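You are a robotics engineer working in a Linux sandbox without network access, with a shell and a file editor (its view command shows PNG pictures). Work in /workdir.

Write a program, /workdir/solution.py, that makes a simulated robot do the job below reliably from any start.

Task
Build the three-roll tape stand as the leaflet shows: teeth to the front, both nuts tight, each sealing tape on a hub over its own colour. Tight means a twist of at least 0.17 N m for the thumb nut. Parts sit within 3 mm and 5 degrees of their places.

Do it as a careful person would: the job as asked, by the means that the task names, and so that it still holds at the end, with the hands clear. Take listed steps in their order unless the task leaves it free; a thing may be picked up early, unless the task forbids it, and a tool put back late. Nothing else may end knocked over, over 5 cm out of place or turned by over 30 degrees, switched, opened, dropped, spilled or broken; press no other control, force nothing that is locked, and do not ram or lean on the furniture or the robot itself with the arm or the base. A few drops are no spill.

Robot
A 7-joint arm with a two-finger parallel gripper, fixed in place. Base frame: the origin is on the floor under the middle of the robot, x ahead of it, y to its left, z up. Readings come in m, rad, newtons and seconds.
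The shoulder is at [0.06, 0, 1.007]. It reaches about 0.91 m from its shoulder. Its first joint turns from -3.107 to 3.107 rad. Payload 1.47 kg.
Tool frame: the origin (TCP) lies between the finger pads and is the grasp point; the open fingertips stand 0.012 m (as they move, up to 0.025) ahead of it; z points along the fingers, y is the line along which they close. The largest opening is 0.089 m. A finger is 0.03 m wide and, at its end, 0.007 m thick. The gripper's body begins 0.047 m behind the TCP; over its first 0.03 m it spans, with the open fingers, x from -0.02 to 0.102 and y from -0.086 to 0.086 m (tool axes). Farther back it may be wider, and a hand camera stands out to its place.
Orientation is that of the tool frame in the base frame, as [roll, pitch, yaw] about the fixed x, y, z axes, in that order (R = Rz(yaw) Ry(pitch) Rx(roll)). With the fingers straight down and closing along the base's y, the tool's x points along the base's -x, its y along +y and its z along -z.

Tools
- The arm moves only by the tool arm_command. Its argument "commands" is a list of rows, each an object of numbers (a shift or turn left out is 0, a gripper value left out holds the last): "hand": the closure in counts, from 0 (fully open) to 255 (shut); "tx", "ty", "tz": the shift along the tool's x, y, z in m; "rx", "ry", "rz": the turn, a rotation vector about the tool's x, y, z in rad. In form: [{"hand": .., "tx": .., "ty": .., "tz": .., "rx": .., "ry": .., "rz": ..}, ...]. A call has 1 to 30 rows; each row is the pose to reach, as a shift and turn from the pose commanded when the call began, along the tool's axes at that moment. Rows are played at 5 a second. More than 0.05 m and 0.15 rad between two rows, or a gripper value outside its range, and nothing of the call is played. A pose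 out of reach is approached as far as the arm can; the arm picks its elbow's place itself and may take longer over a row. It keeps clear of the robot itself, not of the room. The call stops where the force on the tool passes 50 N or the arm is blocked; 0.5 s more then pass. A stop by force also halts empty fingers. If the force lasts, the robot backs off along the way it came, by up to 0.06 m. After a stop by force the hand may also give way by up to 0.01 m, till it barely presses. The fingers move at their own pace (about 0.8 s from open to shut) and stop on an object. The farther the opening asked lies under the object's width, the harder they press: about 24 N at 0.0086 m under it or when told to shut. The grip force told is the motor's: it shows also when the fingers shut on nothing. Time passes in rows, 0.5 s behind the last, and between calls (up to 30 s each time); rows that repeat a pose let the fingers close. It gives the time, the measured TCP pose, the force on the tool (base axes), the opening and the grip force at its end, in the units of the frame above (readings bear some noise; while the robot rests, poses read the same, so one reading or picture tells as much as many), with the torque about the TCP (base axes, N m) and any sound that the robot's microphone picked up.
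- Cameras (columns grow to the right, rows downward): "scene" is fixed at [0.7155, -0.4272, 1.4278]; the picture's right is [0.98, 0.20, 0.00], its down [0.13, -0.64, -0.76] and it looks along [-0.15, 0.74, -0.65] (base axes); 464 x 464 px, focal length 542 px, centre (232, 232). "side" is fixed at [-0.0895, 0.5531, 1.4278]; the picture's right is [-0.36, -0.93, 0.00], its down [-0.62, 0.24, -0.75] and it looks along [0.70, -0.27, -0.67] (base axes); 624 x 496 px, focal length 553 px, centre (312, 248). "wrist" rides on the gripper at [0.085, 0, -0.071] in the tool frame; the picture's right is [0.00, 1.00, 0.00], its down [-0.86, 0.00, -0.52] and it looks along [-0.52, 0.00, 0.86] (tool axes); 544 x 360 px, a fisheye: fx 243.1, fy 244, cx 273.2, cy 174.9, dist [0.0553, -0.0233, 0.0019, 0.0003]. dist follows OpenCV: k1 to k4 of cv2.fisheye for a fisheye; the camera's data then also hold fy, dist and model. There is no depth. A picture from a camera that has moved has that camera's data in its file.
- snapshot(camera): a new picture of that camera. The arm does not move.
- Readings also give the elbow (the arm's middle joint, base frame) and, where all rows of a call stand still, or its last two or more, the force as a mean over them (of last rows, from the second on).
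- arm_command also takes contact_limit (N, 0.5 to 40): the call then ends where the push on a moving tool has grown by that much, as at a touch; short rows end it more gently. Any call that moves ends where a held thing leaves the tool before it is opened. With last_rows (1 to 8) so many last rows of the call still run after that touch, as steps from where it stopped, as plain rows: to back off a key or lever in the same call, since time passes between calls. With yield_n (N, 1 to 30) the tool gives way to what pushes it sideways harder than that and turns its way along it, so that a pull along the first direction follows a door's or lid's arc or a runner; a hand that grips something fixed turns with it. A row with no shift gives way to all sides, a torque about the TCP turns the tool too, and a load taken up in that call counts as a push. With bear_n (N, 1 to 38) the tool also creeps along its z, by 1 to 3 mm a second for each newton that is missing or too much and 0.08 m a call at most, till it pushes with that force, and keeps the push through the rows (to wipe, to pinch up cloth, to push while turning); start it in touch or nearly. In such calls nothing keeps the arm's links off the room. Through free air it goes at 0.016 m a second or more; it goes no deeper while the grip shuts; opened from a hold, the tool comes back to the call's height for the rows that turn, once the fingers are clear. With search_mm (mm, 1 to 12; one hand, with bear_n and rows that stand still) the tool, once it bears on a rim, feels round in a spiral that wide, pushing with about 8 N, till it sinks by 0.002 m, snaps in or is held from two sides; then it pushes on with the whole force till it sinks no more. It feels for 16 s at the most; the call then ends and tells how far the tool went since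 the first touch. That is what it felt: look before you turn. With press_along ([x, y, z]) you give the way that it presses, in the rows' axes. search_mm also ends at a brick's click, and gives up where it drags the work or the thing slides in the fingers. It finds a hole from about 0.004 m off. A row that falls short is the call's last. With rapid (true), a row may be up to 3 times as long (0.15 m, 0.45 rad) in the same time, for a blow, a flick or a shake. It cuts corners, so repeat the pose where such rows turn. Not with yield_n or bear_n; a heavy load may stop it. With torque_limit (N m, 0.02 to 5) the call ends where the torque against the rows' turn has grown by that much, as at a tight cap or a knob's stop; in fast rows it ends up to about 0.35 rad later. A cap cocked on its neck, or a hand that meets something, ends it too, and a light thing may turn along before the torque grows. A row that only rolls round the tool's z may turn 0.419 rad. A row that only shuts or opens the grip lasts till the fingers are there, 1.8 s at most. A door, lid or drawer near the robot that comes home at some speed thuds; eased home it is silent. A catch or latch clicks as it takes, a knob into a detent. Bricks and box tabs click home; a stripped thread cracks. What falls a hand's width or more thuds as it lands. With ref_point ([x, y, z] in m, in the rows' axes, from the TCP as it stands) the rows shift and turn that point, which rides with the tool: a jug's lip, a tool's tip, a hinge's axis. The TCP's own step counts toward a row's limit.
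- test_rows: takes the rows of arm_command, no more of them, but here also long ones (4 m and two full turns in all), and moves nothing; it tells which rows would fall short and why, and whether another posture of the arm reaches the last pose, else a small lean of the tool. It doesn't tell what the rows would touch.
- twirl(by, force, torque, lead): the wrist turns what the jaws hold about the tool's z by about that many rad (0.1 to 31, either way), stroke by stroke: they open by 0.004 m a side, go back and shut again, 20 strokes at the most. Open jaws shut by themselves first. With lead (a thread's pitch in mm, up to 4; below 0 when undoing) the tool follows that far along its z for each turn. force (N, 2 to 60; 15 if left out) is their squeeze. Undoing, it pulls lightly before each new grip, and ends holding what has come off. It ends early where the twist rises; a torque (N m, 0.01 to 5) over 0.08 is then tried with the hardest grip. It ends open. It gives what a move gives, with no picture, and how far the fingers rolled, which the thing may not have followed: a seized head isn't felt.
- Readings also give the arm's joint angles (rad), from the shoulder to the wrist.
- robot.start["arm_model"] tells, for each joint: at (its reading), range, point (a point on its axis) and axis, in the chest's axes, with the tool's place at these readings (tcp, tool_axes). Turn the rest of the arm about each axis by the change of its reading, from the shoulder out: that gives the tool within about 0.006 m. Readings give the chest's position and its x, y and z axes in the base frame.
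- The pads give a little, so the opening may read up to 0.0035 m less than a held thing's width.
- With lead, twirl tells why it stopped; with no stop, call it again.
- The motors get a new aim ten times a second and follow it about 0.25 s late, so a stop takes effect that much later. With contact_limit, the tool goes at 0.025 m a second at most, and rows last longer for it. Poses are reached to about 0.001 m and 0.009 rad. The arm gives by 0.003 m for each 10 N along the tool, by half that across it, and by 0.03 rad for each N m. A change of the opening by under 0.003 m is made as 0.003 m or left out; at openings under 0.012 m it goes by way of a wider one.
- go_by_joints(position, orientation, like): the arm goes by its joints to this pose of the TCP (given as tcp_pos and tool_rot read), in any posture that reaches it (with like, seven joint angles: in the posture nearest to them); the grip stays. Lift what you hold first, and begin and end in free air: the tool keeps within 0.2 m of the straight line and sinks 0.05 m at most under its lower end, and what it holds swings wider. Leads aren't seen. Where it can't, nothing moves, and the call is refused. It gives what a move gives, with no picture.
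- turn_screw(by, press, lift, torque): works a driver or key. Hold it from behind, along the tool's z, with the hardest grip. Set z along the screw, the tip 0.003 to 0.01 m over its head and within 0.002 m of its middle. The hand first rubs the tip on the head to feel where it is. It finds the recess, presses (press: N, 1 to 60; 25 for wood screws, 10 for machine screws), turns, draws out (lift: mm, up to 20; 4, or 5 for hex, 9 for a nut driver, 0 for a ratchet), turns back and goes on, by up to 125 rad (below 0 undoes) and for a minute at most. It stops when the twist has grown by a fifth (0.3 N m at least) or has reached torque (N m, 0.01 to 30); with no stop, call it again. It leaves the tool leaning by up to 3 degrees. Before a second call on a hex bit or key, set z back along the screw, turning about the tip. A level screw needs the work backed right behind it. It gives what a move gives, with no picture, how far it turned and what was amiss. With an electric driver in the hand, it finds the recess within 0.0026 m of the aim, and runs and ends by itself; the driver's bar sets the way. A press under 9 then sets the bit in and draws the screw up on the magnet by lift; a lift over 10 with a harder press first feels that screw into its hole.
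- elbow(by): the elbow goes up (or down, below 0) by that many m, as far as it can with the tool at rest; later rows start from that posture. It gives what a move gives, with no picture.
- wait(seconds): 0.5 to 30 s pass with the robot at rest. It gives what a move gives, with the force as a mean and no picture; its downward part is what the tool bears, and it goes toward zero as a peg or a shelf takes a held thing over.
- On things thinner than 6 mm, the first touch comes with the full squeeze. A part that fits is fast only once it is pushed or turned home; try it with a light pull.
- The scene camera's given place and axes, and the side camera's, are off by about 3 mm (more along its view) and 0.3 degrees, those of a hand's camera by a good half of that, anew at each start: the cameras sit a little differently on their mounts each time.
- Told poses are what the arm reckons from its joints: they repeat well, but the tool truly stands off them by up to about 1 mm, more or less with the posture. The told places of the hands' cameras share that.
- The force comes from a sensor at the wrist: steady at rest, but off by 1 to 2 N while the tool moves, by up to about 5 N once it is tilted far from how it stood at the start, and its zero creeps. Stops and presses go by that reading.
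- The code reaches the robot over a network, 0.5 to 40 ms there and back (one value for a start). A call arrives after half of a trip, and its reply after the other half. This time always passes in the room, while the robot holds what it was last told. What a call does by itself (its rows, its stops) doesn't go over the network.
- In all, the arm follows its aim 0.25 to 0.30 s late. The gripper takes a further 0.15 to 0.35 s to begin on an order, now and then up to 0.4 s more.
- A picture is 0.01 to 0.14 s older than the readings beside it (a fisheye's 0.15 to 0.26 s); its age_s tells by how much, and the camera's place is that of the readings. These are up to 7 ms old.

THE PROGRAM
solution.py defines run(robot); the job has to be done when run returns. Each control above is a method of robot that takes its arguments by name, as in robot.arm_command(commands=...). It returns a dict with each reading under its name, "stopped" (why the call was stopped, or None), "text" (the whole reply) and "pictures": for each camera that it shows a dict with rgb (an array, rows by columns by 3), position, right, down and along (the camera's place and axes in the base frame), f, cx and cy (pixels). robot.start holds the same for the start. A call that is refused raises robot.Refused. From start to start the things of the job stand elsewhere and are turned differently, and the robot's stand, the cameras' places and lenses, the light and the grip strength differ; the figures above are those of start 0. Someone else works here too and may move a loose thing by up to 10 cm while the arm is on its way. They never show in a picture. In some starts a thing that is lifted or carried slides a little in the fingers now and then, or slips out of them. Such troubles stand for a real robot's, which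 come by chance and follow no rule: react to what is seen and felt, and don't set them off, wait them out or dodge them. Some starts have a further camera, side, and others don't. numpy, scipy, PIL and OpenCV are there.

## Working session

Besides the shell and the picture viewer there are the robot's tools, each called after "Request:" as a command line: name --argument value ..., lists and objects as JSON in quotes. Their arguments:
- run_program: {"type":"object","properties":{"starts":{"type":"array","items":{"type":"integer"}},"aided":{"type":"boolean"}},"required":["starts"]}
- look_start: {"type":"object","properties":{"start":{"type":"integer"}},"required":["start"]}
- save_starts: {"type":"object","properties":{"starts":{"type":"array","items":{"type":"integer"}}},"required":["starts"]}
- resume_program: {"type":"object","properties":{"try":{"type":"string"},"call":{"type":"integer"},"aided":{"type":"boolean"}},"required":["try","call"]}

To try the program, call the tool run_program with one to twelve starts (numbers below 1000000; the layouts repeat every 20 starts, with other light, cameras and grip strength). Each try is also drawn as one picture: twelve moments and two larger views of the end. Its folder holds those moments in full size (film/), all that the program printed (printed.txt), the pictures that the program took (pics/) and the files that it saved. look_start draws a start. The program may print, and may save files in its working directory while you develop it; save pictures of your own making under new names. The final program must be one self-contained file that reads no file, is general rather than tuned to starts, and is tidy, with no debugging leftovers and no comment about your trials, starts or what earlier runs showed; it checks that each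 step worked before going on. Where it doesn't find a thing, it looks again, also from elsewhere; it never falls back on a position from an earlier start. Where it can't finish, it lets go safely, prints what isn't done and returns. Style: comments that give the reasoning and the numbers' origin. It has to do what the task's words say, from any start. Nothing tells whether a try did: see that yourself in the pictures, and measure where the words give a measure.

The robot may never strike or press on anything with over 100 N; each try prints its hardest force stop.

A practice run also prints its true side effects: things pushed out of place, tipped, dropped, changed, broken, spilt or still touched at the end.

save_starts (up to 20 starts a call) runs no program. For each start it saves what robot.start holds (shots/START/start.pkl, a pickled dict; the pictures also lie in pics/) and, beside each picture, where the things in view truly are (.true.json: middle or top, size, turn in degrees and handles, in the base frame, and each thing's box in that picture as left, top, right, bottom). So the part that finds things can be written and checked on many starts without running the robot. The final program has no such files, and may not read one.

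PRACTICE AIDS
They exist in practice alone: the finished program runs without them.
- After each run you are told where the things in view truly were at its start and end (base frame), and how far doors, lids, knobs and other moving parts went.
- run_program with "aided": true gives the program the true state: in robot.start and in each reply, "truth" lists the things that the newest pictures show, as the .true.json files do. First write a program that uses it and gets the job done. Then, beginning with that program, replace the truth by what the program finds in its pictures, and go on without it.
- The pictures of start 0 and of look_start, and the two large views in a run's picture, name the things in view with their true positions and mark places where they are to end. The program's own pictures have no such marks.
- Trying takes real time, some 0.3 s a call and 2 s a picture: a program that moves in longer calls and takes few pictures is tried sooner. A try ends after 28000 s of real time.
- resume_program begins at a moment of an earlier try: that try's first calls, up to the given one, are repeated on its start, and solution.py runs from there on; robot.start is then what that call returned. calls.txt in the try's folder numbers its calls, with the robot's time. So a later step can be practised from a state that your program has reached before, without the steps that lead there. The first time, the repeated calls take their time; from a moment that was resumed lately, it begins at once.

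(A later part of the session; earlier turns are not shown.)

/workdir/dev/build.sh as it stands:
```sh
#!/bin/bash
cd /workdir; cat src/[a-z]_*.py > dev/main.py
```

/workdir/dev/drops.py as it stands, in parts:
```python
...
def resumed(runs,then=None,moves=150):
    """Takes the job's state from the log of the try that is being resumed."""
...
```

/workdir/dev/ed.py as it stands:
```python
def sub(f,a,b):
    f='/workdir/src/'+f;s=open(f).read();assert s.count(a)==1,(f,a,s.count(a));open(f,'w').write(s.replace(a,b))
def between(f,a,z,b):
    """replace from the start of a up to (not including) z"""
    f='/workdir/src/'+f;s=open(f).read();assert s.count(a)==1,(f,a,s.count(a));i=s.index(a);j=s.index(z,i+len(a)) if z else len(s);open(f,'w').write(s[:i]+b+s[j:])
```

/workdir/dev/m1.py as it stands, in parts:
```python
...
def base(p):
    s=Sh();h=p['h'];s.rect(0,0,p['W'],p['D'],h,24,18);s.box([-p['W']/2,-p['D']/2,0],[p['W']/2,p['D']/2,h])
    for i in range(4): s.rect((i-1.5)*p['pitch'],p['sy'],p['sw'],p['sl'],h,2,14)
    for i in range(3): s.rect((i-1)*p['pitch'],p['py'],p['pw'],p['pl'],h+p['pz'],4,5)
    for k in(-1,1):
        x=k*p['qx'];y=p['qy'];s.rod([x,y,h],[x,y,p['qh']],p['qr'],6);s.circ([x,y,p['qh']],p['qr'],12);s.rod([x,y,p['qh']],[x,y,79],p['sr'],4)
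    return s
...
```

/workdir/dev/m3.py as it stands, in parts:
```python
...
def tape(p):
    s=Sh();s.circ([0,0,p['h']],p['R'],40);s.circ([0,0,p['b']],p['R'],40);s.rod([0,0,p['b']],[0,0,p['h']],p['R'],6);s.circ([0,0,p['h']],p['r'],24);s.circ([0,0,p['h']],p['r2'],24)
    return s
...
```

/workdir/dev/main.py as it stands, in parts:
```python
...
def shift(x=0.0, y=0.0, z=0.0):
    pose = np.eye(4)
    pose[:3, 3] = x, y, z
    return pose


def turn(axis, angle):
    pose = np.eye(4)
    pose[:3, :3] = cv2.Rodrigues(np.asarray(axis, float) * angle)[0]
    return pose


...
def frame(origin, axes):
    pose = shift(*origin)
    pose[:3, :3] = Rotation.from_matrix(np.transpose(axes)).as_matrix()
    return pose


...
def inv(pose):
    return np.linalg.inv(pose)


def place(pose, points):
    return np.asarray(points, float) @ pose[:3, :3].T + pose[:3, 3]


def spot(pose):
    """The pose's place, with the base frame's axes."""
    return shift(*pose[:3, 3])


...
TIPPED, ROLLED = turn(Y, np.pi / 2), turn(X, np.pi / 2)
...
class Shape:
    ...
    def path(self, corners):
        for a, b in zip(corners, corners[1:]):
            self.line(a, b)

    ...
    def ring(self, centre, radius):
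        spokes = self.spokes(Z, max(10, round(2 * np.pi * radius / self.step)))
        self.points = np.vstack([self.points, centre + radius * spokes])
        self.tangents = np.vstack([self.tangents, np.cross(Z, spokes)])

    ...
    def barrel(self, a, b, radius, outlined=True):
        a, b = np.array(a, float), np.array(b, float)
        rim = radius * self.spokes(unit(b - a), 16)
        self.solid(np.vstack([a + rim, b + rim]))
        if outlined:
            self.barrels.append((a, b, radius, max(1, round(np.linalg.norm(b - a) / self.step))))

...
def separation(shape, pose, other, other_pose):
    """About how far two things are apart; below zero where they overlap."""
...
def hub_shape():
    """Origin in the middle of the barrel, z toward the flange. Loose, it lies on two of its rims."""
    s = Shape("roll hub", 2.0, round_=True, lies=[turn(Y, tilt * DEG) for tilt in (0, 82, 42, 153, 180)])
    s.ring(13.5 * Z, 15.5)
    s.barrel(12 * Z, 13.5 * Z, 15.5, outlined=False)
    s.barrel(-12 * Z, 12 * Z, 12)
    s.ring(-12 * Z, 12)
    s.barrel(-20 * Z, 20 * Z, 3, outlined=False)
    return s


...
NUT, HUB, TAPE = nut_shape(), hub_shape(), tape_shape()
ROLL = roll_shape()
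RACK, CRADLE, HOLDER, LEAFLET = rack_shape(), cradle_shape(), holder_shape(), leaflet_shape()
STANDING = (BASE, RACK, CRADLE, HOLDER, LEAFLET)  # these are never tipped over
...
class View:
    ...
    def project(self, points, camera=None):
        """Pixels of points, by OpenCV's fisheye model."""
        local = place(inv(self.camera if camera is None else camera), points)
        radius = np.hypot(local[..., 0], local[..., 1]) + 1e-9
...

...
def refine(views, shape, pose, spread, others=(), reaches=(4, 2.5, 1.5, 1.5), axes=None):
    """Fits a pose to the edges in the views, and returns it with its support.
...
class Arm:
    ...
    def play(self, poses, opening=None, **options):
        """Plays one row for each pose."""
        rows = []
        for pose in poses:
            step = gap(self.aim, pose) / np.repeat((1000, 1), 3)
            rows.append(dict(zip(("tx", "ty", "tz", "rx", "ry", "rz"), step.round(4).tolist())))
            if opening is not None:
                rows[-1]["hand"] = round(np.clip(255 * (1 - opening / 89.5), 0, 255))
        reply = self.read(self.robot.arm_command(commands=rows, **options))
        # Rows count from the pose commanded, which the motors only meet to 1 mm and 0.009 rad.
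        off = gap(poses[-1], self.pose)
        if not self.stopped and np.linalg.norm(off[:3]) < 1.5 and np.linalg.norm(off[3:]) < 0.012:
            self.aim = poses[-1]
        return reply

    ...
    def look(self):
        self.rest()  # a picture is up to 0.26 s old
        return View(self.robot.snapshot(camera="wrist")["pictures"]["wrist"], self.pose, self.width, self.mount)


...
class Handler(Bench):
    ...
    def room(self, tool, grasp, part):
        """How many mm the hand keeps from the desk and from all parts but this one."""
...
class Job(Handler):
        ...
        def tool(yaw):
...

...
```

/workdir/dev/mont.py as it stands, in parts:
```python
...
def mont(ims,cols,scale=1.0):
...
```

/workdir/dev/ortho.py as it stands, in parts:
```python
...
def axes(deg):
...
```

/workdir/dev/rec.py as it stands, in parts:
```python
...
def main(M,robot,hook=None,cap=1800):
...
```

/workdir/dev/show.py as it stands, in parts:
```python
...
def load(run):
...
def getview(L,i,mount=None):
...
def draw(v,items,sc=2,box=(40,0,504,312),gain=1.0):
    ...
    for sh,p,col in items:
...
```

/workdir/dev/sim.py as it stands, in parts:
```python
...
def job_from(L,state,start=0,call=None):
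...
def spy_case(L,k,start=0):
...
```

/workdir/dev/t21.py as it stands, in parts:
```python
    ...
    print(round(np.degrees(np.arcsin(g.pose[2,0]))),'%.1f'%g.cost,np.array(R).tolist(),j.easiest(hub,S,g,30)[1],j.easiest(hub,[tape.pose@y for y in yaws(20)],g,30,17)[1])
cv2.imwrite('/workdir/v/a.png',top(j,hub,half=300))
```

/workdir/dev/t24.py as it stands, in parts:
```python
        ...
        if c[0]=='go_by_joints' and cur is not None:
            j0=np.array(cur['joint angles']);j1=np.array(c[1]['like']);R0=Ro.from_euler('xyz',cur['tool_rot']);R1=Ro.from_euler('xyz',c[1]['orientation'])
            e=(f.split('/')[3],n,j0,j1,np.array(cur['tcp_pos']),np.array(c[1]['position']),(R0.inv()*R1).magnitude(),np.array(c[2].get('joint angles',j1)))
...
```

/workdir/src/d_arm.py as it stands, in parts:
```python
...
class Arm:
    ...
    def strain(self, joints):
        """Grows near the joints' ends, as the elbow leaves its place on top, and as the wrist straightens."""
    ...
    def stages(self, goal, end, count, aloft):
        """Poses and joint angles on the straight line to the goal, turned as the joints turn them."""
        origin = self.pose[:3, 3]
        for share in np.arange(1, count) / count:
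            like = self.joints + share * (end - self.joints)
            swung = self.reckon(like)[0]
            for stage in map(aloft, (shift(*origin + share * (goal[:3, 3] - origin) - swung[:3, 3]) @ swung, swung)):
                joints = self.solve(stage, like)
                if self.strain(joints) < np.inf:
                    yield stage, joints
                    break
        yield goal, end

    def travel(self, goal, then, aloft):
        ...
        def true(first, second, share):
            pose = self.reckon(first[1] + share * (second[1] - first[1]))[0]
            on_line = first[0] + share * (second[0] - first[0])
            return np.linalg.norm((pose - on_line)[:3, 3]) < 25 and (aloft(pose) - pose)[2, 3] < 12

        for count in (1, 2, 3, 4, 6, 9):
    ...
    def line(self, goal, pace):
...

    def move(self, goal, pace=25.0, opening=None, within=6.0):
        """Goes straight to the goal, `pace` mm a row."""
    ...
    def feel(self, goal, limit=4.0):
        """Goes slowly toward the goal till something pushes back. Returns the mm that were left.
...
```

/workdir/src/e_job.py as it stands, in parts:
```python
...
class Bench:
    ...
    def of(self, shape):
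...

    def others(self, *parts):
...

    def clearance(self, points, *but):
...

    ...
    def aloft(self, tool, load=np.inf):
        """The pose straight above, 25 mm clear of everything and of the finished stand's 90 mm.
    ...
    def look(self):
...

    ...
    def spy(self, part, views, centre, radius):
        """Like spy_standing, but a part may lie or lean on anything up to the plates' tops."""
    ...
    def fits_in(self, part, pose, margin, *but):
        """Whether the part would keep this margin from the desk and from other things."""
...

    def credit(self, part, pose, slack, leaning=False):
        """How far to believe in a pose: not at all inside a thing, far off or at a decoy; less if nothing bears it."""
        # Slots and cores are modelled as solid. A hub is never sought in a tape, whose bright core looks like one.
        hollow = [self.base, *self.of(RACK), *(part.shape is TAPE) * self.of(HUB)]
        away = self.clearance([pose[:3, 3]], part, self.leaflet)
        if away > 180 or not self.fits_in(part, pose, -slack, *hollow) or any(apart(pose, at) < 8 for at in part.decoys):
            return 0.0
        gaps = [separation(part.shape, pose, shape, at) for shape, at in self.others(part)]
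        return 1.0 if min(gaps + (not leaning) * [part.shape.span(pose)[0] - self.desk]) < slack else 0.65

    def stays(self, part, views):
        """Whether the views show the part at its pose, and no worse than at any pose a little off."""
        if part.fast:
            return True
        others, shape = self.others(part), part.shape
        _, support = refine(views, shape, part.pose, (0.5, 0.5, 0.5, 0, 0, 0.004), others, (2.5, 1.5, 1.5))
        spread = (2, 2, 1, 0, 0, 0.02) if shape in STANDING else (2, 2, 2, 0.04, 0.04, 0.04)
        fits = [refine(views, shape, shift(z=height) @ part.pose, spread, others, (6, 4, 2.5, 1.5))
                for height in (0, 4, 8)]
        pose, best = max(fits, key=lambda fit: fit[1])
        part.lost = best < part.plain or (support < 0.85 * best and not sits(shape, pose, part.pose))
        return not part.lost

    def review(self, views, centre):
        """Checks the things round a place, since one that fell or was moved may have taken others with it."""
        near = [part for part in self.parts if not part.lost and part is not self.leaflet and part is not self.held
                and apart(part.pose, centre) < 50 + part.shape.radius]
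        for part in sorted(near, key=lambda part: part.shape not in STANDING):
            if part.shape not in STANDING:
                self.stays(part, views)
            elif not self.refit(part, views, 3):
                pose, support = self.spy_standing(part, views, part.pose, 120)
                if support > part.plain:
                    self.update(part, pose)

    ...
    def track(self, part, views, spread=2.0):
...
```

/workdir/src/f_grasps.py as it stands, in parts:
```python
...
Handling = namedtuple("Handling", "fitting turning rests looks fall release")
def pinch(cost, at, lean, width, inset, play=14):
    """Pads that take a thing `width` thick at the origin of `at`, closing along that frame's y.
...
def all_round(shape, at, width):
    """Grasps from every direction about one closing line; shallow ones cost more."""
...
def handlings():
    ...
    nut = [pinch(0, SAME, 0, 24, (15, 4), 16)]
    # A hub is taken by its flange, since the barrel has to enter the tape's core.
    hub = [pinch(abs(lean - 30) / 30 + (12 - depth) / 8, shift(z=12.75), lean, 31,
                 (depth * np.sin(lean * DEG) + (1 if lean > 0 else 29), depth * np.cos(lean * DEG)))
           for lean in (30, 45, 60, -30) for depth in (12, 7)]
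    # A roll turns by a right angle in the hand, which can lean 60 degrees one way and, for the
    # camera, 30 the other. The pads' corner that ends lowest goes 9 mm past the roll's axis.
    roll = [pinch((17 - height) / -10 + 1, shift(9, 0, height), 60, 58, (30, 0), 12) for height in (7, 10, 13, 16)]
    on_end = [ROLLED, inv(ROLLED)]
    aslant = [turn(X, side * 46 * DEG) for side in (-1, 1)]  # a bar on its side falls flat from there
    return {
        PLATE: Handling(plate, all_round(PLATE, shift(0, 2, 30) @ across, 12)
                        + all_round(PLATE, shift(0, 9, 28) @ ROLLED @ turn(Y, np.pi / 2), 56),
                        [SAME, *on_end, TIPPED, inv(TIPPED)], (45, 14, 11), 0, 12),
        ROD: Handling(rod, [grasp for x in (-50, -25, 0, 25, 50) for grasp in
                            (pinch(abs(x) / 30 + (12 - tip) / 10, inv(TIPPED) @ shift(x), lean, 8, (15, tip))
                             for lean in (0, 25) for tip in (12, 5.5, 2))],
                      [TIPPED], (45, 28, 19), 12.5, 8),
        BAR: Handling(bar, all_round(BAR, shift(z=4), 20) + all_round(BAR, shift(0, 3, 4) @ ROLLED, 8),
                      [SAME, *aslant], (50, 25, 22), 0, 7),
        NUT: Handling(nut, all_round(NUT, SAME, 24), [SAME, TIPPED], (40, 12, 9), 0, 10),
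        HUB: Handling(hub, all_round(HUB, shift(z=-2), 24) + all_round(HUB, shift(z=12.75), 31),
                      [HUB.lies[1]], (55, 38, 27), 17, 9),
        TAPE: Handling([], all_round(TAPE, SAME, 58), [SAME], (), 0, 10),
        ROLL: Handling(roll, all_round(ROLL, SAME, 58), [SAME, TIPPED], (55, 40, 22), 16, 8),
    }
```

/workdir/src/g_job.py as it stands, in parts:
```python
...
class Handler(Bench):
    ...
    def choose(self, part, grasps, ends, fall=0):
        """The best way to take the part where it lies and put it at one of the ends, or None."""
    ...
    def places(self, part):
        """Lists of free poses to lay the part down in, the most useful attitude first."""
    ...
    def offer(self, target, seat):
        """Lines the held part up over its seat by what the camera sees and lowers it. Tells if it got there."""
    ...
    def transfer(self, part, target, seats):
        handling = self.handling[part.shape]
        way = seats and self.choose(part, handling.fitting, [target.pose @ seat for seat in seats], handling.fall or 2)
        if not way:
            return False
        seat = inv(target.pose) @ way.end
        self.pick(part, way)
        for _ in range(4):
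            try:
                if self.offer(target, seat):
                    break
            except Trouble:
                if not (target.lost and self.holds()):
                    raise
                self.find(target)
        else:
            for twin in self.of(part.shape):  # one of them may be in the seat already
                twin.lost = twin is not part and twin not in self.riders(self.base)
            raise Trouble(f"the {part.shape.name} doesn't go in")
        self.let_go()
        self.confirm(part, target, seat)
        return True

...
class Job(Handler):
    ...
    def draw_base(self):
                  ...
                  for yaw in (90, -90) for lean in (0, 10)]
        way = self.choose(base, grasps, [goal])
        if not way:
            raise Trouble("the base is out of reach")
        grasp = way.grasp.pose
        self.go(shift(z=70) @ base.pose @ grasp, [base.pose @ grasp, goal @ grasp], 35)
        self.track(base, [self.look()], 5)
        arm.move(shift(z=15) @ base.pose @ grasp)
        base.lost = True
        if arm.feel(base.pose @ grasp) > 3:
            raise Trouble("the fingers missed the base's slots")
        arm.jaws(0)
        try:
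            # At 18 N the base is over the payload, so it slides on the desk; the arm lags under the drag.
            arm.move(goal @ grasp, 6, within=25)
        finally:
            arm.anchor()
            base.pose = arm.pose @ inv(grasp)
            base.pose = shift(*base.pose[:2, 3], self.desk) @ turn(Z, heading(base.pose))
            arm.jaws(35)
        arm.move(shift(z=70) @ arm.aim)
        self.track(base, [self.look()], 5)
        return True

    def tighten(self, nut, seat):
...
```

```bash
cd /workdir/dev && cat > t26.py <<'EOF'
from sim import *
import glob
def hubm(pin):
    s=hub_shape()
    if pin>=1: s.ring(20*Z,3)
    if pin>=2: s.barrel(13.5*Z,20*Z,3)
    return s
rows=[];ims=[]
for f in sorted(glob.glob('/workdir/runs/030*/log.pkl')+glob.glob('/workdir/runs/029_start5[4]/log.pkl')):
    L=pickle.load(open(f,'rb'));snaps=[c for c in L['calls'] if c[0]=='snapshot'];first=None;prev=-9
    for F in L['fits']:
        if F['shape']!='roll hub' or len(F['views'])!=1: continue
        i=F['views'][0];d=L['views'][i]
        if not 29<d['width']<32 or F['after'][2,2]<.9: continue
        v=getview(L,i,F['mount']);T=[t for t in snaps[i][2]['truth'] if t['name']=='roll hub'];t=min(T,key=lambda t:np.linalg.norm(np.array(t['centre'])*1000-F['after'][:3,3]))
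        if i!=prev+1:
            G=[g for g in L['fits'] if g['shape']=='roll hub' and g['views']==[i-2,i-1]]
            if not G: continue
            k=L['calls'].index(snaps[i]) if 0 else [n for n,c in enumerate(L['calls']) if c is snaps[i]][0]
            c=[c for c in L['calls'][:k] if c[0]=='arm_command' and c[1]['commands'][-1].get('hand')==255][-1][2]
            P=shift(*1000*np.array(c['tcp_pos']));P[:3,:3]=Rotation.from_euler('xyz',c['tool_rot']).as_matrix();grips=[inv(P)@G[-1]['after']]*3
        prev=i;out=[]
        for m in range(3):
            held=v.tool@grips[m];axes=v.tool@turn(Y,np.arctan2(-v.tool[2,0],-v.tool[2,2]));fits=[];sh=hubm(m)
            for slid in (0,3,6,9):
                spread=(1,1,2,.005,.04,.01) if slid else (.5,1,.5,.005,.01,.01)
                if m and len(sys.argv)>1: spread=(.5,1,.5+bool(slid),.005,float(sys.argv[1]),.01);axes=spot(held@shift(z=13))@frame((0,0,0),axes[:3,:3].T)
                p,q=refine([v],sh,shift(*slid*axes[:3,2])@held,spread,reaches=(4,4,2.5,1.5,1.5),axes=axes);fits.append((q-(.05+.003*slid if slid else 0),p))
            q,p=max(fits,key=lambda x:x[0]);grips[m]=inv(v.tool)@p
            out+=[*(p[:3,3]-np.array(t['centre'])*1000),np.degrees(np.arccos(p[2,2]))]
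        rows.append(out+[t['tilt']])
        if t['tilt']>2: print(f[14:25],i,np.array(out).round(1),t['tilt'])
        if t['tilt']>2 or i%9==0: 
            u=v.project(place(p,13*Z)).astype(int);ims.append(draw(v,[],5,(u[0]-36,u[1]-36,u[0]+36,u[1]+36),1.5))
R=np.array(rows);ok=R[:,-1]<2
print(len(R),'rms',np.sqrt((R[ok]**2).mean(0)).round(2),'max',abs(R[ok]).max(0).round(1))
cv2.imwrite('/workdir/v/a.png',mont([cv2.resize(i,(240,240)) for i in ims[:21]],7))
EOF
python3 t26.py; python3 t26.py 0.05
```

```text
030_start70 70 [ 1.4  1.9 -3.8  1.2  1.5  1.8 -3.5  1.3  1.5  1.8 -3.6  1.5] 5
030_start70 71 [ 0.8  2.  -3.4  0.3  0.8  1.9 -3.2  0.4  0.9  1.9 -3.3  0.5] 6
030_start70 72 [ 1.   2.3 -2.8  0.3  1.   2.3 -2.6  0.3  1.   2.3 -2.6  0.3] 6
030_start70 73 [ 0.5  2.5 -3.1  0.2  0.6  2.4 -2.9  0.2  0.6  2.4 -3.   0.3] 6
030_start70 74 [ 1.4  1.9 -3.5  0.4  1.4  1.9 -3.3  0.5  1.4  1.9 -3.3  0.6] 6
030_start70 75 [ 0.6  2.  -3.7  0.4  0.6  2.  -3.5  0.4  0.6  2.  -3.5  0.4] 7
030_start70 76 [ 1.2  2.1 -3.9  0.2  1.3  2.  -3.7  0.2  1.3  2.1 -3.8  0.1] 7
030_start70 77 [ 1.4  2.5 -3.   0.4  1.3  2.5 -3.   0.3  1.3  2.5 -3.   0.4] 5
117 rms [0.64 0.89 0.59 0.55 0.64 0.91 0.61 0.48 0.65 0.92 0.61 0.43 0.61] max [1.8 2.8 1.6 1.9 1.8 2.8 1.6 1.6 1.8 2.8 1.6 1.7 1. ]
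030_start70 70 [ 1.4  1.9 -3.8  1.2  1.5  1.7 -2.7  2.   1.5  1.7 -2.6  2.1] 5
030_start70 71 [ 0.8  2.  -3.4  0.3  0.9  1.8 -2.5  0.8  0.9  1.7 -2.4  0.8] 6
030_start70 72 [ 1.   2.3 -2.8  0.3  1.1  2.1 -2.   0.4  1.1  2.1 -1.9  0.5] 6
030_start70 73 [ 0.5  2.5 -3.1  0.2  0.6  2.3 -2.4  0.6  0.6  2.3 -2.3  0.6] 6
030_start70 74 [ 1.4  1.9 -3.5  0.4  1.5  1.8 -2.9  0.9  1.4  1.8 -2.8  0.9] 6
030_start70 75 [ 0.6  2.  -3.7  0.4  0.6  1.9 -3.1  0.5  0.6  1.9 -3.1  0.5] 7
030_start70 76 [ 1.2  2.1 -3.9  0.2  1.3  2.  -3.4  0.2  1.3  1.9 -3.3  0.3] 7
030_start70 77 [ 1.4  2.5 -3.   0.4  1.1  0.8  0.4  3.6  1.   0.8  0.5  3.6] 5
117 rms [0.64 0.89 0.59 0.55 0.62 0.88 0.61 1.02 0.62 0.88 0.61 1.02 0.61] max [1.8 2.8 1.6 1.9 1.6 2.7 1.4 2.8 1.6 2.7 1.4 2.8 1. ]
```

View /workdir/v/a.png

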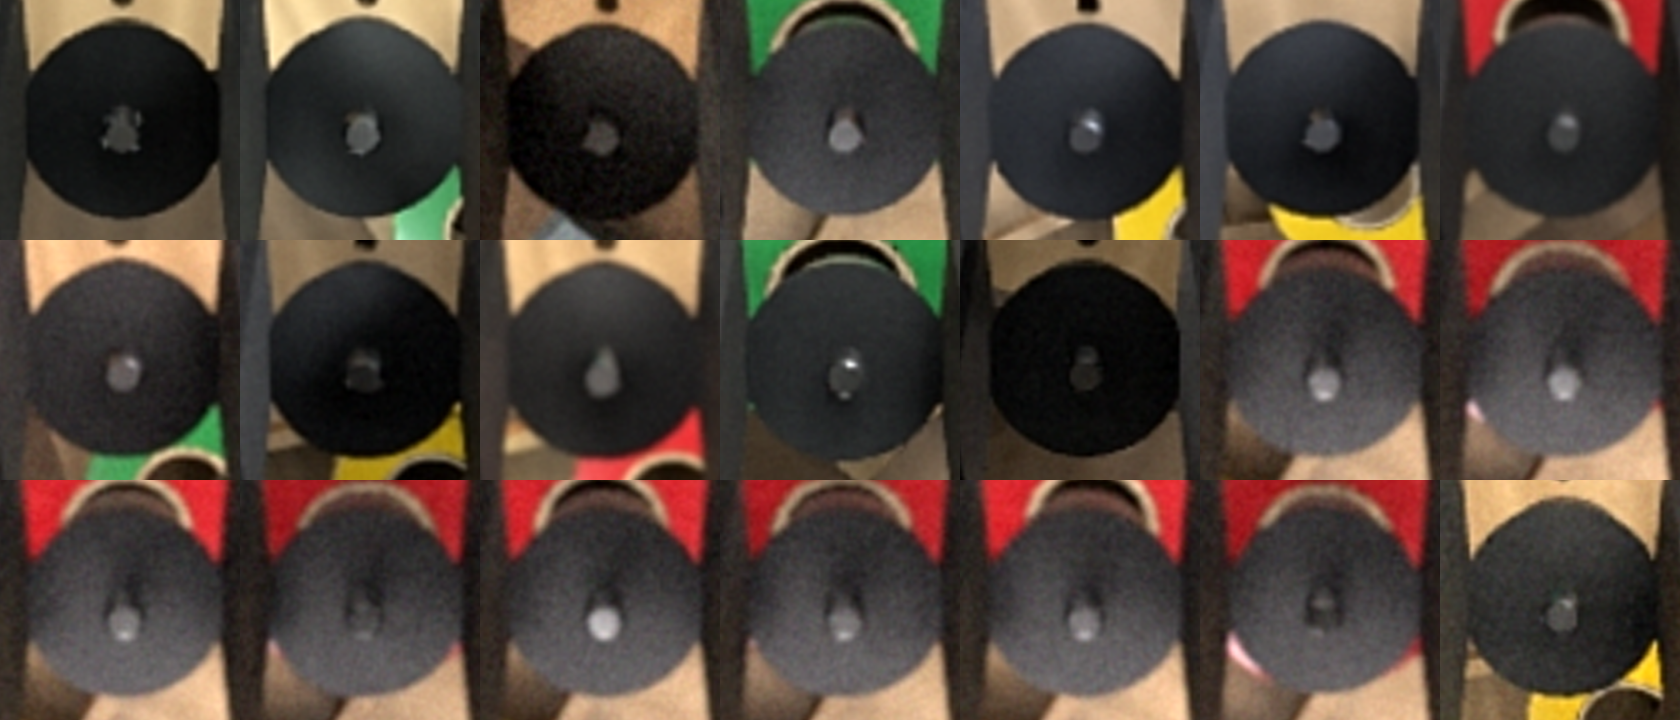

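```bash
cd /workdir/dev && cat > /tmp/e3.py <<'EOF'
import sys; sys.path.insert(0,'/workdir/dev')
from ed import *
sub('g_job.py','''        for _ in range(4):
            try:
                if self.offer(target, seat):
''','''        # A part can turn unseen about the fingers' closing line, so later tries aim beside the seat, across that line.
        across = np.cross(Z, (seat @ way.grasp.pose)[:3, 1])
        for aside in (0, 0, 1.7, -1.7, 3.4, -3.4):
            try:
                if self.offer(target, shift(*aside * across) @ seat):
''')
between('e_job.py','''        # Slots and cores are modelled''','''        gaps = [separation(part.shape, pose, shape, at) for shape, at in self.others(part)]
        return 1.0''','''        hollow = [self.base, self.holder, *self.of(RACK), *self.of({HUB: TAPE, TAPE: HUB}.get(part.shape))]
        # The bright core of a bare tape looks like a hub's flange, so it counts among a hub's decoys.
        decoys = part.decoys + [tape.pose for tape in self.of(TAPE) if part.shape is HUB]
        if (self.clearance([pose[:3, 3]], part, self.leaflet) > 180 or not self.fits_in(part, pose, -slack, *hollow)
                or any(np.linalg.norm((pose - at)[:3, 3]) < 10 for at in decoys)):
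            return 0.0
''')
sub('e_job.py','''        hollow = [self.base, self.holder,''','''        # Slots, holes and cores are modelled as solid, so an overlap with what has them proves nothing.
        hollow = [self.base, self.holder,''')
sub('e_job.py','''        spread = (2, 2, 1, 0, 0, 0.02) if shape in STANDING else (2, 2, 2, 0.04, 0.04, 0.04)
        fits = [refine(views, shape, shift(z=height) @ part.pose, spread, others, (6, 4, 2.5, 1.5))
                for height in (0, 4, 8)]
''','''        fits = [refine(views, shape, shift(z=height) @ part.pose, (2, 2, 2, 0.04, 0.04, 0.04), others, (6, 4, 2.5, 1.5))
                for height in (0, 4, 8)]
''')
sub('e_job.py','''            if part.shape not in STANDING:
                self.review(views, guess)
            if attempt == 0 and (part.shape in STANDING or self.credit(part, last, 4)) and self.stays(part, views):
                return views
''','''            if part.shape not in STANDING:
                self.review(views, guess)
                if attempt == 0 and self.credit(part, last, 4) and self.stays(part, views):
                    return views
''')
sub('g_job.py','''        arm.move(shift(z=70) @ arm.aim)
        self.track(base, [self.look()], 5)
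        return True
''','''        arm.move(shift(z=70) @ arm.aim)
        return True
''')
sub('g_job.py','''        base.lost = True
        if arm.feel(base.pose @ grasp) > 3:''','''        base.lost = True  # it twists in the fingers by several degrees, so it has to be found anew
        if arm.feel(base.pose @ grasp) > 3:''')
sub('d_arm.py','''                if self.strain(joints) < np.inf:
                    yield''','''                if self.strain(joints) < np.inf and abs(joints - like).max() < 0.8:  # else the wrist flips over
                    yield''')
sub('d_arm.py','''            return np.linalg.norm((pose - on_line)[:3, 3]) < 25 and (aloft(pose) - pose)[2, 3] < 12
''','''            return (np.linalg.norm((pose - on_line)[:3, 3]) < 25 and (aloft(pose) - pose)[2, 3] < 12
                    and abs(second[1] - first[1]).max() < 3)  # so that a straight move turns the same way round
''')
sub('f_grasps.py','''                      [HUB.lies[1]], (55''','''                      [HUB.lies[1], SAME], (55''')
sub('f_grasps.py','''    on_end = [ROLLED, inv(ROLLED)]
''','''    # A tape that stands on its rim in a tight place is taken by its faces, outside the hub's flange.
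    faces = [pinch(1.5, ROLLED @ shift(z=29) @ face, lean, 24, (15, tip), 9)
             for face in (SAME, ABOUT) for lean in (0, 25) for tip in (10, 6)]
    on_end = [ROLLED, inv(ROLLED)]
''')
sub('f_grasps.py','''        TAPE: Handling([], all_round(TAPE, SAME, 58), [SAME], (), 0, 10),
        ROLL: Handling(roll, all_round(ROLL, SAME, 58), [SAME, TIPPED]''','''        TAPE: Handling([], all_round(TAPE, SAME, 58) + faces, [SAME, TIPPED], (), 0, 10),
        ROLL: Handling(roll, all_round(ROLL, SAME, 58) + faces, [SAME, TIPPED]''')
EOF
python3 /tmp/e3.py; sh build.sh; cat > t27.py <<'EOF'
from sim import *
import time
L=load('030_start70');st=[x for x in L['states'] if x['call']>=2677][0];j=job_from(L,st,70);r=j.of(ROLL)[0]
t=time.time()
for k in range(2):
  for ends in j.places(r):
    w=j.choose(r,j.handling[ROLL].turning,ends)
    print(len(ends),w and (w.grasp.width,w.end[:3,3],w.end[:3,2]),time.time()-t)
    if w: break
  r.pose=w.end
for k in (7,8,9,11,12):
    j,part,V,c=spy_case(L,k,70);p,q=j.spy(part,V,c['centre'],c['radius']);print(k,p[:3,3],p[2,:3],q)
EOF
python3 t27.py; grep -n "^ *4[1-4][0-9] " /workdir/runs/030_start70/calls.txt | head -40 | cut -c1-100 | sed -n '6,10p;34,38p'
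```

```text
18 None 0.8974826335906982
36 None 20.504700183868408
36 None 21.334378480911255
22 None 24.45484471321106
36 None 25.292646646499634
415:415 932.6 s wait
416:416 932.6 s snapshot
417:417 933.7 s wait
418:418 936.7 s go_by_joints
419:419 938.9 s go_by_joints
443:443 967.1 s arm_command
444:444 968.5 s arm_command
445:445 969.5 s arm_command
446:446 971.1 s arm_command
447:447 971.9 s go_by_jointsTraceback (most recent call last):
  File "/workdir/dev/t27.py", line 10, in <module>
    r.pose=w.end
           ^^^^^
AttributeError: 'NoneType' object has no attribute 'end'
```

```bash
cd /workdir/dev && cat > t27.py <<'EOF'
from sim import *
import time
L=load('030_start70');st=[x for x in L['states'] if x['call']>=2677][0];j=job_from(L,st,70);r=j.of(ROLL)[0]
print(inv(j.base.pose)@r.pose)
S=[r.pose@a for a in ROLL.symmetries]
for g in j.handling[ROLL].turning[-8:]:
    R=sorted([(round(j.room(p@g.pose,g,r),1),round(np.degrees(np.arcsin((p@g.pose)[2,0])))) for p in S if (p@g.pose)[2,2]<-.4])[::-1]
    print(R[:4])
for k in (7,8,9,11,12):
    j,part,V,c=spy_case(L,k,70);p,q=j.spy(part,V,c['centre'],c['radius']);print(k,p[:3,3],p[2,:3],q)
EOF
python3 t27.py
```

```text
[[  0.     0.03   1.   -42.22]
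 [ -0.     1.    -0.03  21.37]
 [ -1.     0.     0.    52.92]
 [  0.     0.     0.     1.  ]]
[(np.float64(1.9), 0), (np.float64(-2.6), 15), (np.float64(-2.6), -15), (np.float64(-4.0), 30)]
[(np.float64(5.9), 0), (np.float64(1.3), 15), (np.float64(1.1), -15), (np.float64(-2.8), -30)]
[(np.float64(-0.1), 10), (np.float64(-2.6), -5), (np.float64(-3.1), 25), (np.float64(-3.7), 40)]
[(np.float64(2.1), 10), (np.float64(1.3), -5), (np.float64(0.1), 25), (np.float64(-3.3), 40)]
[(np.float64(1.9), 0), (np.float64(-2.6), 15), (np.float64(-2.6), -15), (np.float64(-4.0), -30)]
[(np.float64(5.9), 0), (np.float64(1.3), -15), (np.float64(1.1), 15), (np.float64(-2.8), 30)]
[(np.float64(-1.5), 10), (np.float64(-2.9), 40), (np.float64(-2.9), -5), (np.float64(-3.0), 25)]
[(np.float64(2.2), 10), (np.float64(0.9), -5), (np.float64(0.1), 25), (np.float64(-2.8), 40)]
7 [593.86 195.48 756.24] [-0.  0.  1.] 0.6291602233888527
8 [594.17 195.07 756.14] [-0. -0.  1.] 0.6432088173928847
9 [593.09  78.59 784.88] [-0.57  0.    0.82] 0.5742635853504655
11 [479.7   56.13 756.05] [-0. -0.  1.] 0.6939573900017654
12 [479.57  56.03 755.69] [-0.  0.  1.] 0.6059894224413195
```

```bash
cd /workdir/dev && python3 - <<'EOF'
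import sys; sys.path.insert(0,'/workdir/dev')
from ed import *
sub('f_grasps.py','ROLLED @ shift(z=29) @ face, lean','inv(TIPPED) @ shift(z=29) @ across @ face, lean')
EOF
sh build.sh; cat > t27.py <<'EOF'
from sim import *
import time
L=load('030_start70');st=[x for x in L['states'] if x['call']>=2677][0];j=job_from(L,st,70);r=j.of(ROLL)[0]
t=time.time()
for k in range(2):
  for ends in j.places(r):
    w=j.choose(r,j.handling[ROLL].turning,ends)
    print(len(ends),w and (w.grasp.width,w.end[:3,3],w.end[:3,2]),time.time()-t)
    if w: break
  r.pose=w.end
print([x['call'] for x in L['states']][:22])
EOF
python3 t27.py
cat > /workdir/solution.py <<'EOF'
import sys
sys.path.insert(0,'/workdir/dev')
import rec,main,drops
def run(robot): rec.main(main,robot,drops.resumed(['030_start70'],None,moves=7),cap=1500)
EOF
```

```text
18 None 0.8330636024475098
36 None 20.8257577419281
36 None 21.69259810447693
22 (24, array([403.56, 133.43, 758.43]), array([-1.,  0.,  0.])) 25.8012912273407
18 (58, array([594.3 ,  78.65, 766.94]), array([0., 0., 1.])) 33.08342719078064
[72, 105, 139, 175, 193, 209, 244, 278, 310, 344, 379, 416, 484, 699, 911, 1123, 1334, 1545, 1757, 1989, 2217, 2446]
```

Request:
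resume_program --try "030_start70" --call 416 --aided true

```text
start 70: the program ran to its end; ended at 1253 s after 274 calls; force stops 0; side effects: none; picture: runs/031_start70/film.png
truly, at the start (base frame, m): tape stand base middle [0.428, 0.291, 0.769], turned -39.0 degrees; cheek plate middle [0.279, 0.528, 0.764], turned -41.0 degrees; cheek plate middle [0.306, 0.505, 0.764], turned -41.0 degrees; cheek plate middle [0.333, 0.481, 0.764], turned 139.0 degrees; cheek plate middle [0.361, 0.458, 0.764], turned -41.0 degrees; sealing tape middle [0.593, 0.078, 0.767], turned -39.0 degrees; roll hub middle [0.479, 0.056, 0.756], turned -39.0 degrees; sealing tape middle [0.65, 0.148, 0.767], turned -39.0 degrees; roll hub middle [0.536, 0.125, 0.756], turned -39.0 degrees; sealing tape middle [0.536, 0.009, 0.767], turned -39.0 degrees; roll hub middle [0.593, 0.195, 0.756], turned -39.0 degrees; guide rod middle [0.177, 0.428, 0.75], turned -32.0 degrees; tear bar middle [0.151, 0.386, 0.754], turned -32.0 degrees; thumb nut middle [0.343, 0.148, 0.737], turned 78.0 degrees; thumb nut middle [0.406, 0.152, 0.737], turned 149.0 degrees; roll holder middle [0.571, 0.096, 0.742], turned -39.0 degrees
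truly, at the end (base frame, m): tape stand base middle [0.427, 0.29, 0.769], turned -39.0 degrees; cheek plate middle [0.379, 0.33, 0.772], turned -39.0 degrees; cheek plate middle [0.412, 0.304, 0.772], turned -39.0 degrees; cheek plate middle [0.444, 0.277, 0.772], turned -39.0 degrees; cheek plate middle [0.476, 0.25, 0.772], turned -39.0 degrees; sealing tape middle [0.411, 0.335, 0.789], turned 50.0 degrees; roll hub middle [0.475, 0.282, 0.79], turned -130.0 degrees; sealing tape middle [0.444, 0.309, 0.789], turned -130.0 degrees; roll hub middle [0.411, 0.335, 0.79], turned 51.0 degrees; sealing tape middle [0.475, 0.282, 0.789], turned 50.0 degrees; roll hub middle [0.444, 0.309, 0.79], turned 51.0 degrees; guide rod middle [0.414, 0.273, 0.782], turned -40.0 degrees; tear bar middle [0.395, 0.251, 0.796], turned -39.0 degrees; thumb nut middle [0.328, 0.307, 0.803], turned 157.0 degrees; thumb nut middle [0.463, 0.196, 0.803], turned -149.0 degrees; cheek holder middle [0.32, 0.493, 0.737], turned -41.0 degrees
The tape stand is built.
```

```bash
cd /workdir/dev && grep -vE "refit.*[0-9] $|  best |  stays " /workdir/runs/031_start70/log.txt | cut -c1-150 | head -42
```

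```text
[0 v-1 0s] resuming /workdir/runs/030_start70/log.pkl 416
[0 v2 1s] ADVANCE ['fitting a roll of tape'] []
[1 v2 2s] choose roll hub ('cost 0.0 w31 lean 30/30 room 11.9', [594.0, 79.0, 766.0], [0.0, 0.0, 1.0])
[10 v4 6s]   feel left 0.6 calls 1 [-0.5 -0.9  0.6]
[16 v5 9s]   held roll hub [-1.4  1.3  2.1 -0.6 -8.2 -0.3] 0.63 w30.4 err [ 1. -0. -0.] tilt 0 SLID
[22 v6 13s]   held roll hub [ -1.5  -1.3   2.6   0.5 -19.9   0.3] 0.62 w30.4 err [ 1.  3. -4.] tilt 5 SLID
[26 v7 15s]   held roll hub [ 0.  -0.  -0.2 -0.1 -2.9 -0.1] 0.61 w30.4 err [ 1.  3. -4.] tilt 6 
[29 v7 17s]   feel left 22.5 calls 2 [-0.9  0.   0.7]
[29 v7 17s]   offer False [-0.8 -0.6 21.  -3.5  1.  -1.2]
[35 v8 20s]   held roll hub [-0.1  0.  -0.3 -0.1 -3.7 -0.1] 0.62 w30.4 err [ 1.  2. -4.] tilt 7 
[39 v9 22s]   held roll hub [ 0.2 -0.1  0.2 -0.2  1.6 -0.1] 0.55 w30.4 err [ 1.  2. -4.] tilt 7 
[42 v9 23s]   feel left 22.9 calls 2 [-1.  -0.2  0.2]
[42 v9 23s]   offer False [ 0.2  0.2 21.4  5.7  1.1 -0.2]
[48 v10 26s]   held roll hub [ 0.1  0.3  0.  -0.3  0.5 -0.1] 0.60 w30.4 err [ 1.  2. -4.] tilt 7 
[52 v11 28s]   held roll hub [-0.1 -0.3 -0.2 -0.  -2.  -0.1] 0.59 w30.4 err [ 1.  2. -4.] tilt 7 
[55 v11 30s]   feel left 23.1 calls 2 [-1.2 -0.4  0.4]
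[55 v11 30s]   offer False [ 0.1  0.1 21.6 -5.  -2.5 -1.7]
[61 v12 33s]   held roll hub [-1.6  0.1  2.7 -0.  -0.7  0. ] 0.69 w30.4 err [ 1.  2. -3.] tilt 5 SLID
[65 v13 35s]   held roll hub [ 0.1 -0.   0.   0.1  1.3  0.1] 0.62 w30.4 err [ 1.  3. -4.] tilt 5 
[68 v13 38s]   feel left 5.7 calls 2 [-0.8 -0.5  0.6]
[68 v13 38s]   offer True [-0.5  1.   4.2  7.2  3.8  0.8]
[73 v14 39s] ADVANCE ['fitting a roll of tape'] []
[74 v14 41s] choose tape on its hub ('cost 0.6 w58 lean 60/-30 room 1.7', [410.0, 336.0, 788.0], [-1.0, 0.0, 0.0])
[84 v16 45s]   feel left 0.4 calls 1 [-1.3 -0.9  0.1]
[90 v17 49s]   held tape on its hub [ 0.5  0.1 -0.2 -0.2  2.7  0.2] 0.65 w57.6 err [ 1.  0. -1.] tilt 0 
[96 v18 55s]   held tape on its hub [ 0.1 -0.   0.4 -1.3 -1.1 -2.3] 0.51 w57.6 err [-1.  1. -1.] tilt 90 
[100 v19 57s]   held tape on its hub [-0.1  0.2 -0.1 -1.4  0.5 -2.2] 0.49 w57.6 err [-1.  2. -1.] tilt 90 
[103 v19 61s]   feel left 9.2 calls 2 [-2.7  0.1  0.3]
[103 v19 61s]   offer True [-7.8 -0.4 -0.5 -1.7  9.1 -0.2]
[108 v20 63s] ADVANCE ['fitting a roll of tape'] []
[109 v20 64s] choose roll hub ('cost 0.0 w31 lean 30/30 room 10.8', [651.0, 149.0, 766.0], [0.0, 0.0, 1.0])
[119 v22 69s]   feel left 0.9 calls 1 [-0.6 -0.4  0.7]
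[125 v23 72s]   held roll hub [ 0.1  0.6  0.1 -0.3 -0.9 -0.1] 0.64 w30.7 err [ 1. -0. -1.] tilt 1 
[131 v24 77s]   held roll hub [ 0.  -1.1 -0.2  0.5  4.   0.1] 0.53 w30.7 err [ 0.  0. -1.] tilt 0 
[135 v25 79s]   held roll hub [-0.2  0.2 -0.2 -0.3  3.8 -0.2] 0.60 w30.7 err [ 1. -0. -1.] tilt 0 
[138 v25 81s]   feel left 13.4 calls 2 [-0.6  0.1  0.5]
[138 v25 81s]   offer True [ 0.6 -0.2 11.9  0.7 -3.9 -5.6]
[143 v26 82s] ADVANCE ['fitting a roll of tape'] []
[144 v26 84s] choose tape on its hub ('cost 0.0 w58 lean 60/-30 room 2.5', [443.0, 309.0, 789.0], [-1.0, 0.0, 0.0])
[158 v28 90s]   feel left 0.6 calls 1 [-0.3 -0.2  0.7]
[164 v29 94s]   held tape on its hub [ 0.1  0.1 -0.4 -0.  16.4  0.5] 0.73 w57.1 err [ 1. -0. -1.] tilt 0 
[170 v30 100s]   held tape on its hub [ 0.8 -0.8  0.8 -0.9 -1.4 -2.3] 0.56 w56.4 err [-1.  1. -1.] tilt 91 
```

```bash
cat > /workdir/solution.py <<'EOF'
import sys
sys.path.insert(0,'/workdir/dev')
import rec,main,drops
def run(robot): rec.main(main,robot,cap=2400)
EOF
cat > /workdir/dev/tr.sh <<'EOF'
#!/bin/sh
# tr.sh RUN [n]: troubles in each start of a run
for d in /workdir/runs/$1_*; do echo "== ${d##*/} $(tail -1 $d/log.txt | cut -c1-60)"; grep -E "Trying|GONE|REFUSED|STOP|NEWKEY|WEAK|offer False|RAKE|tight False" $d/log.txt | grep -v "it sank and bears" | sed -E 's/\[([0-9]+) v([0-9]+) [0-9]+s\]/\1/; s/REFUSED (go_by_joints).*/REFUSED/; s/; the commanded.*//; s/ +/ /g' | cut -c1-100 | uniq -c | sed -E 's/^ +1 //' | head -${2:-8}; done
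EOF
```

```text
(no output)
```

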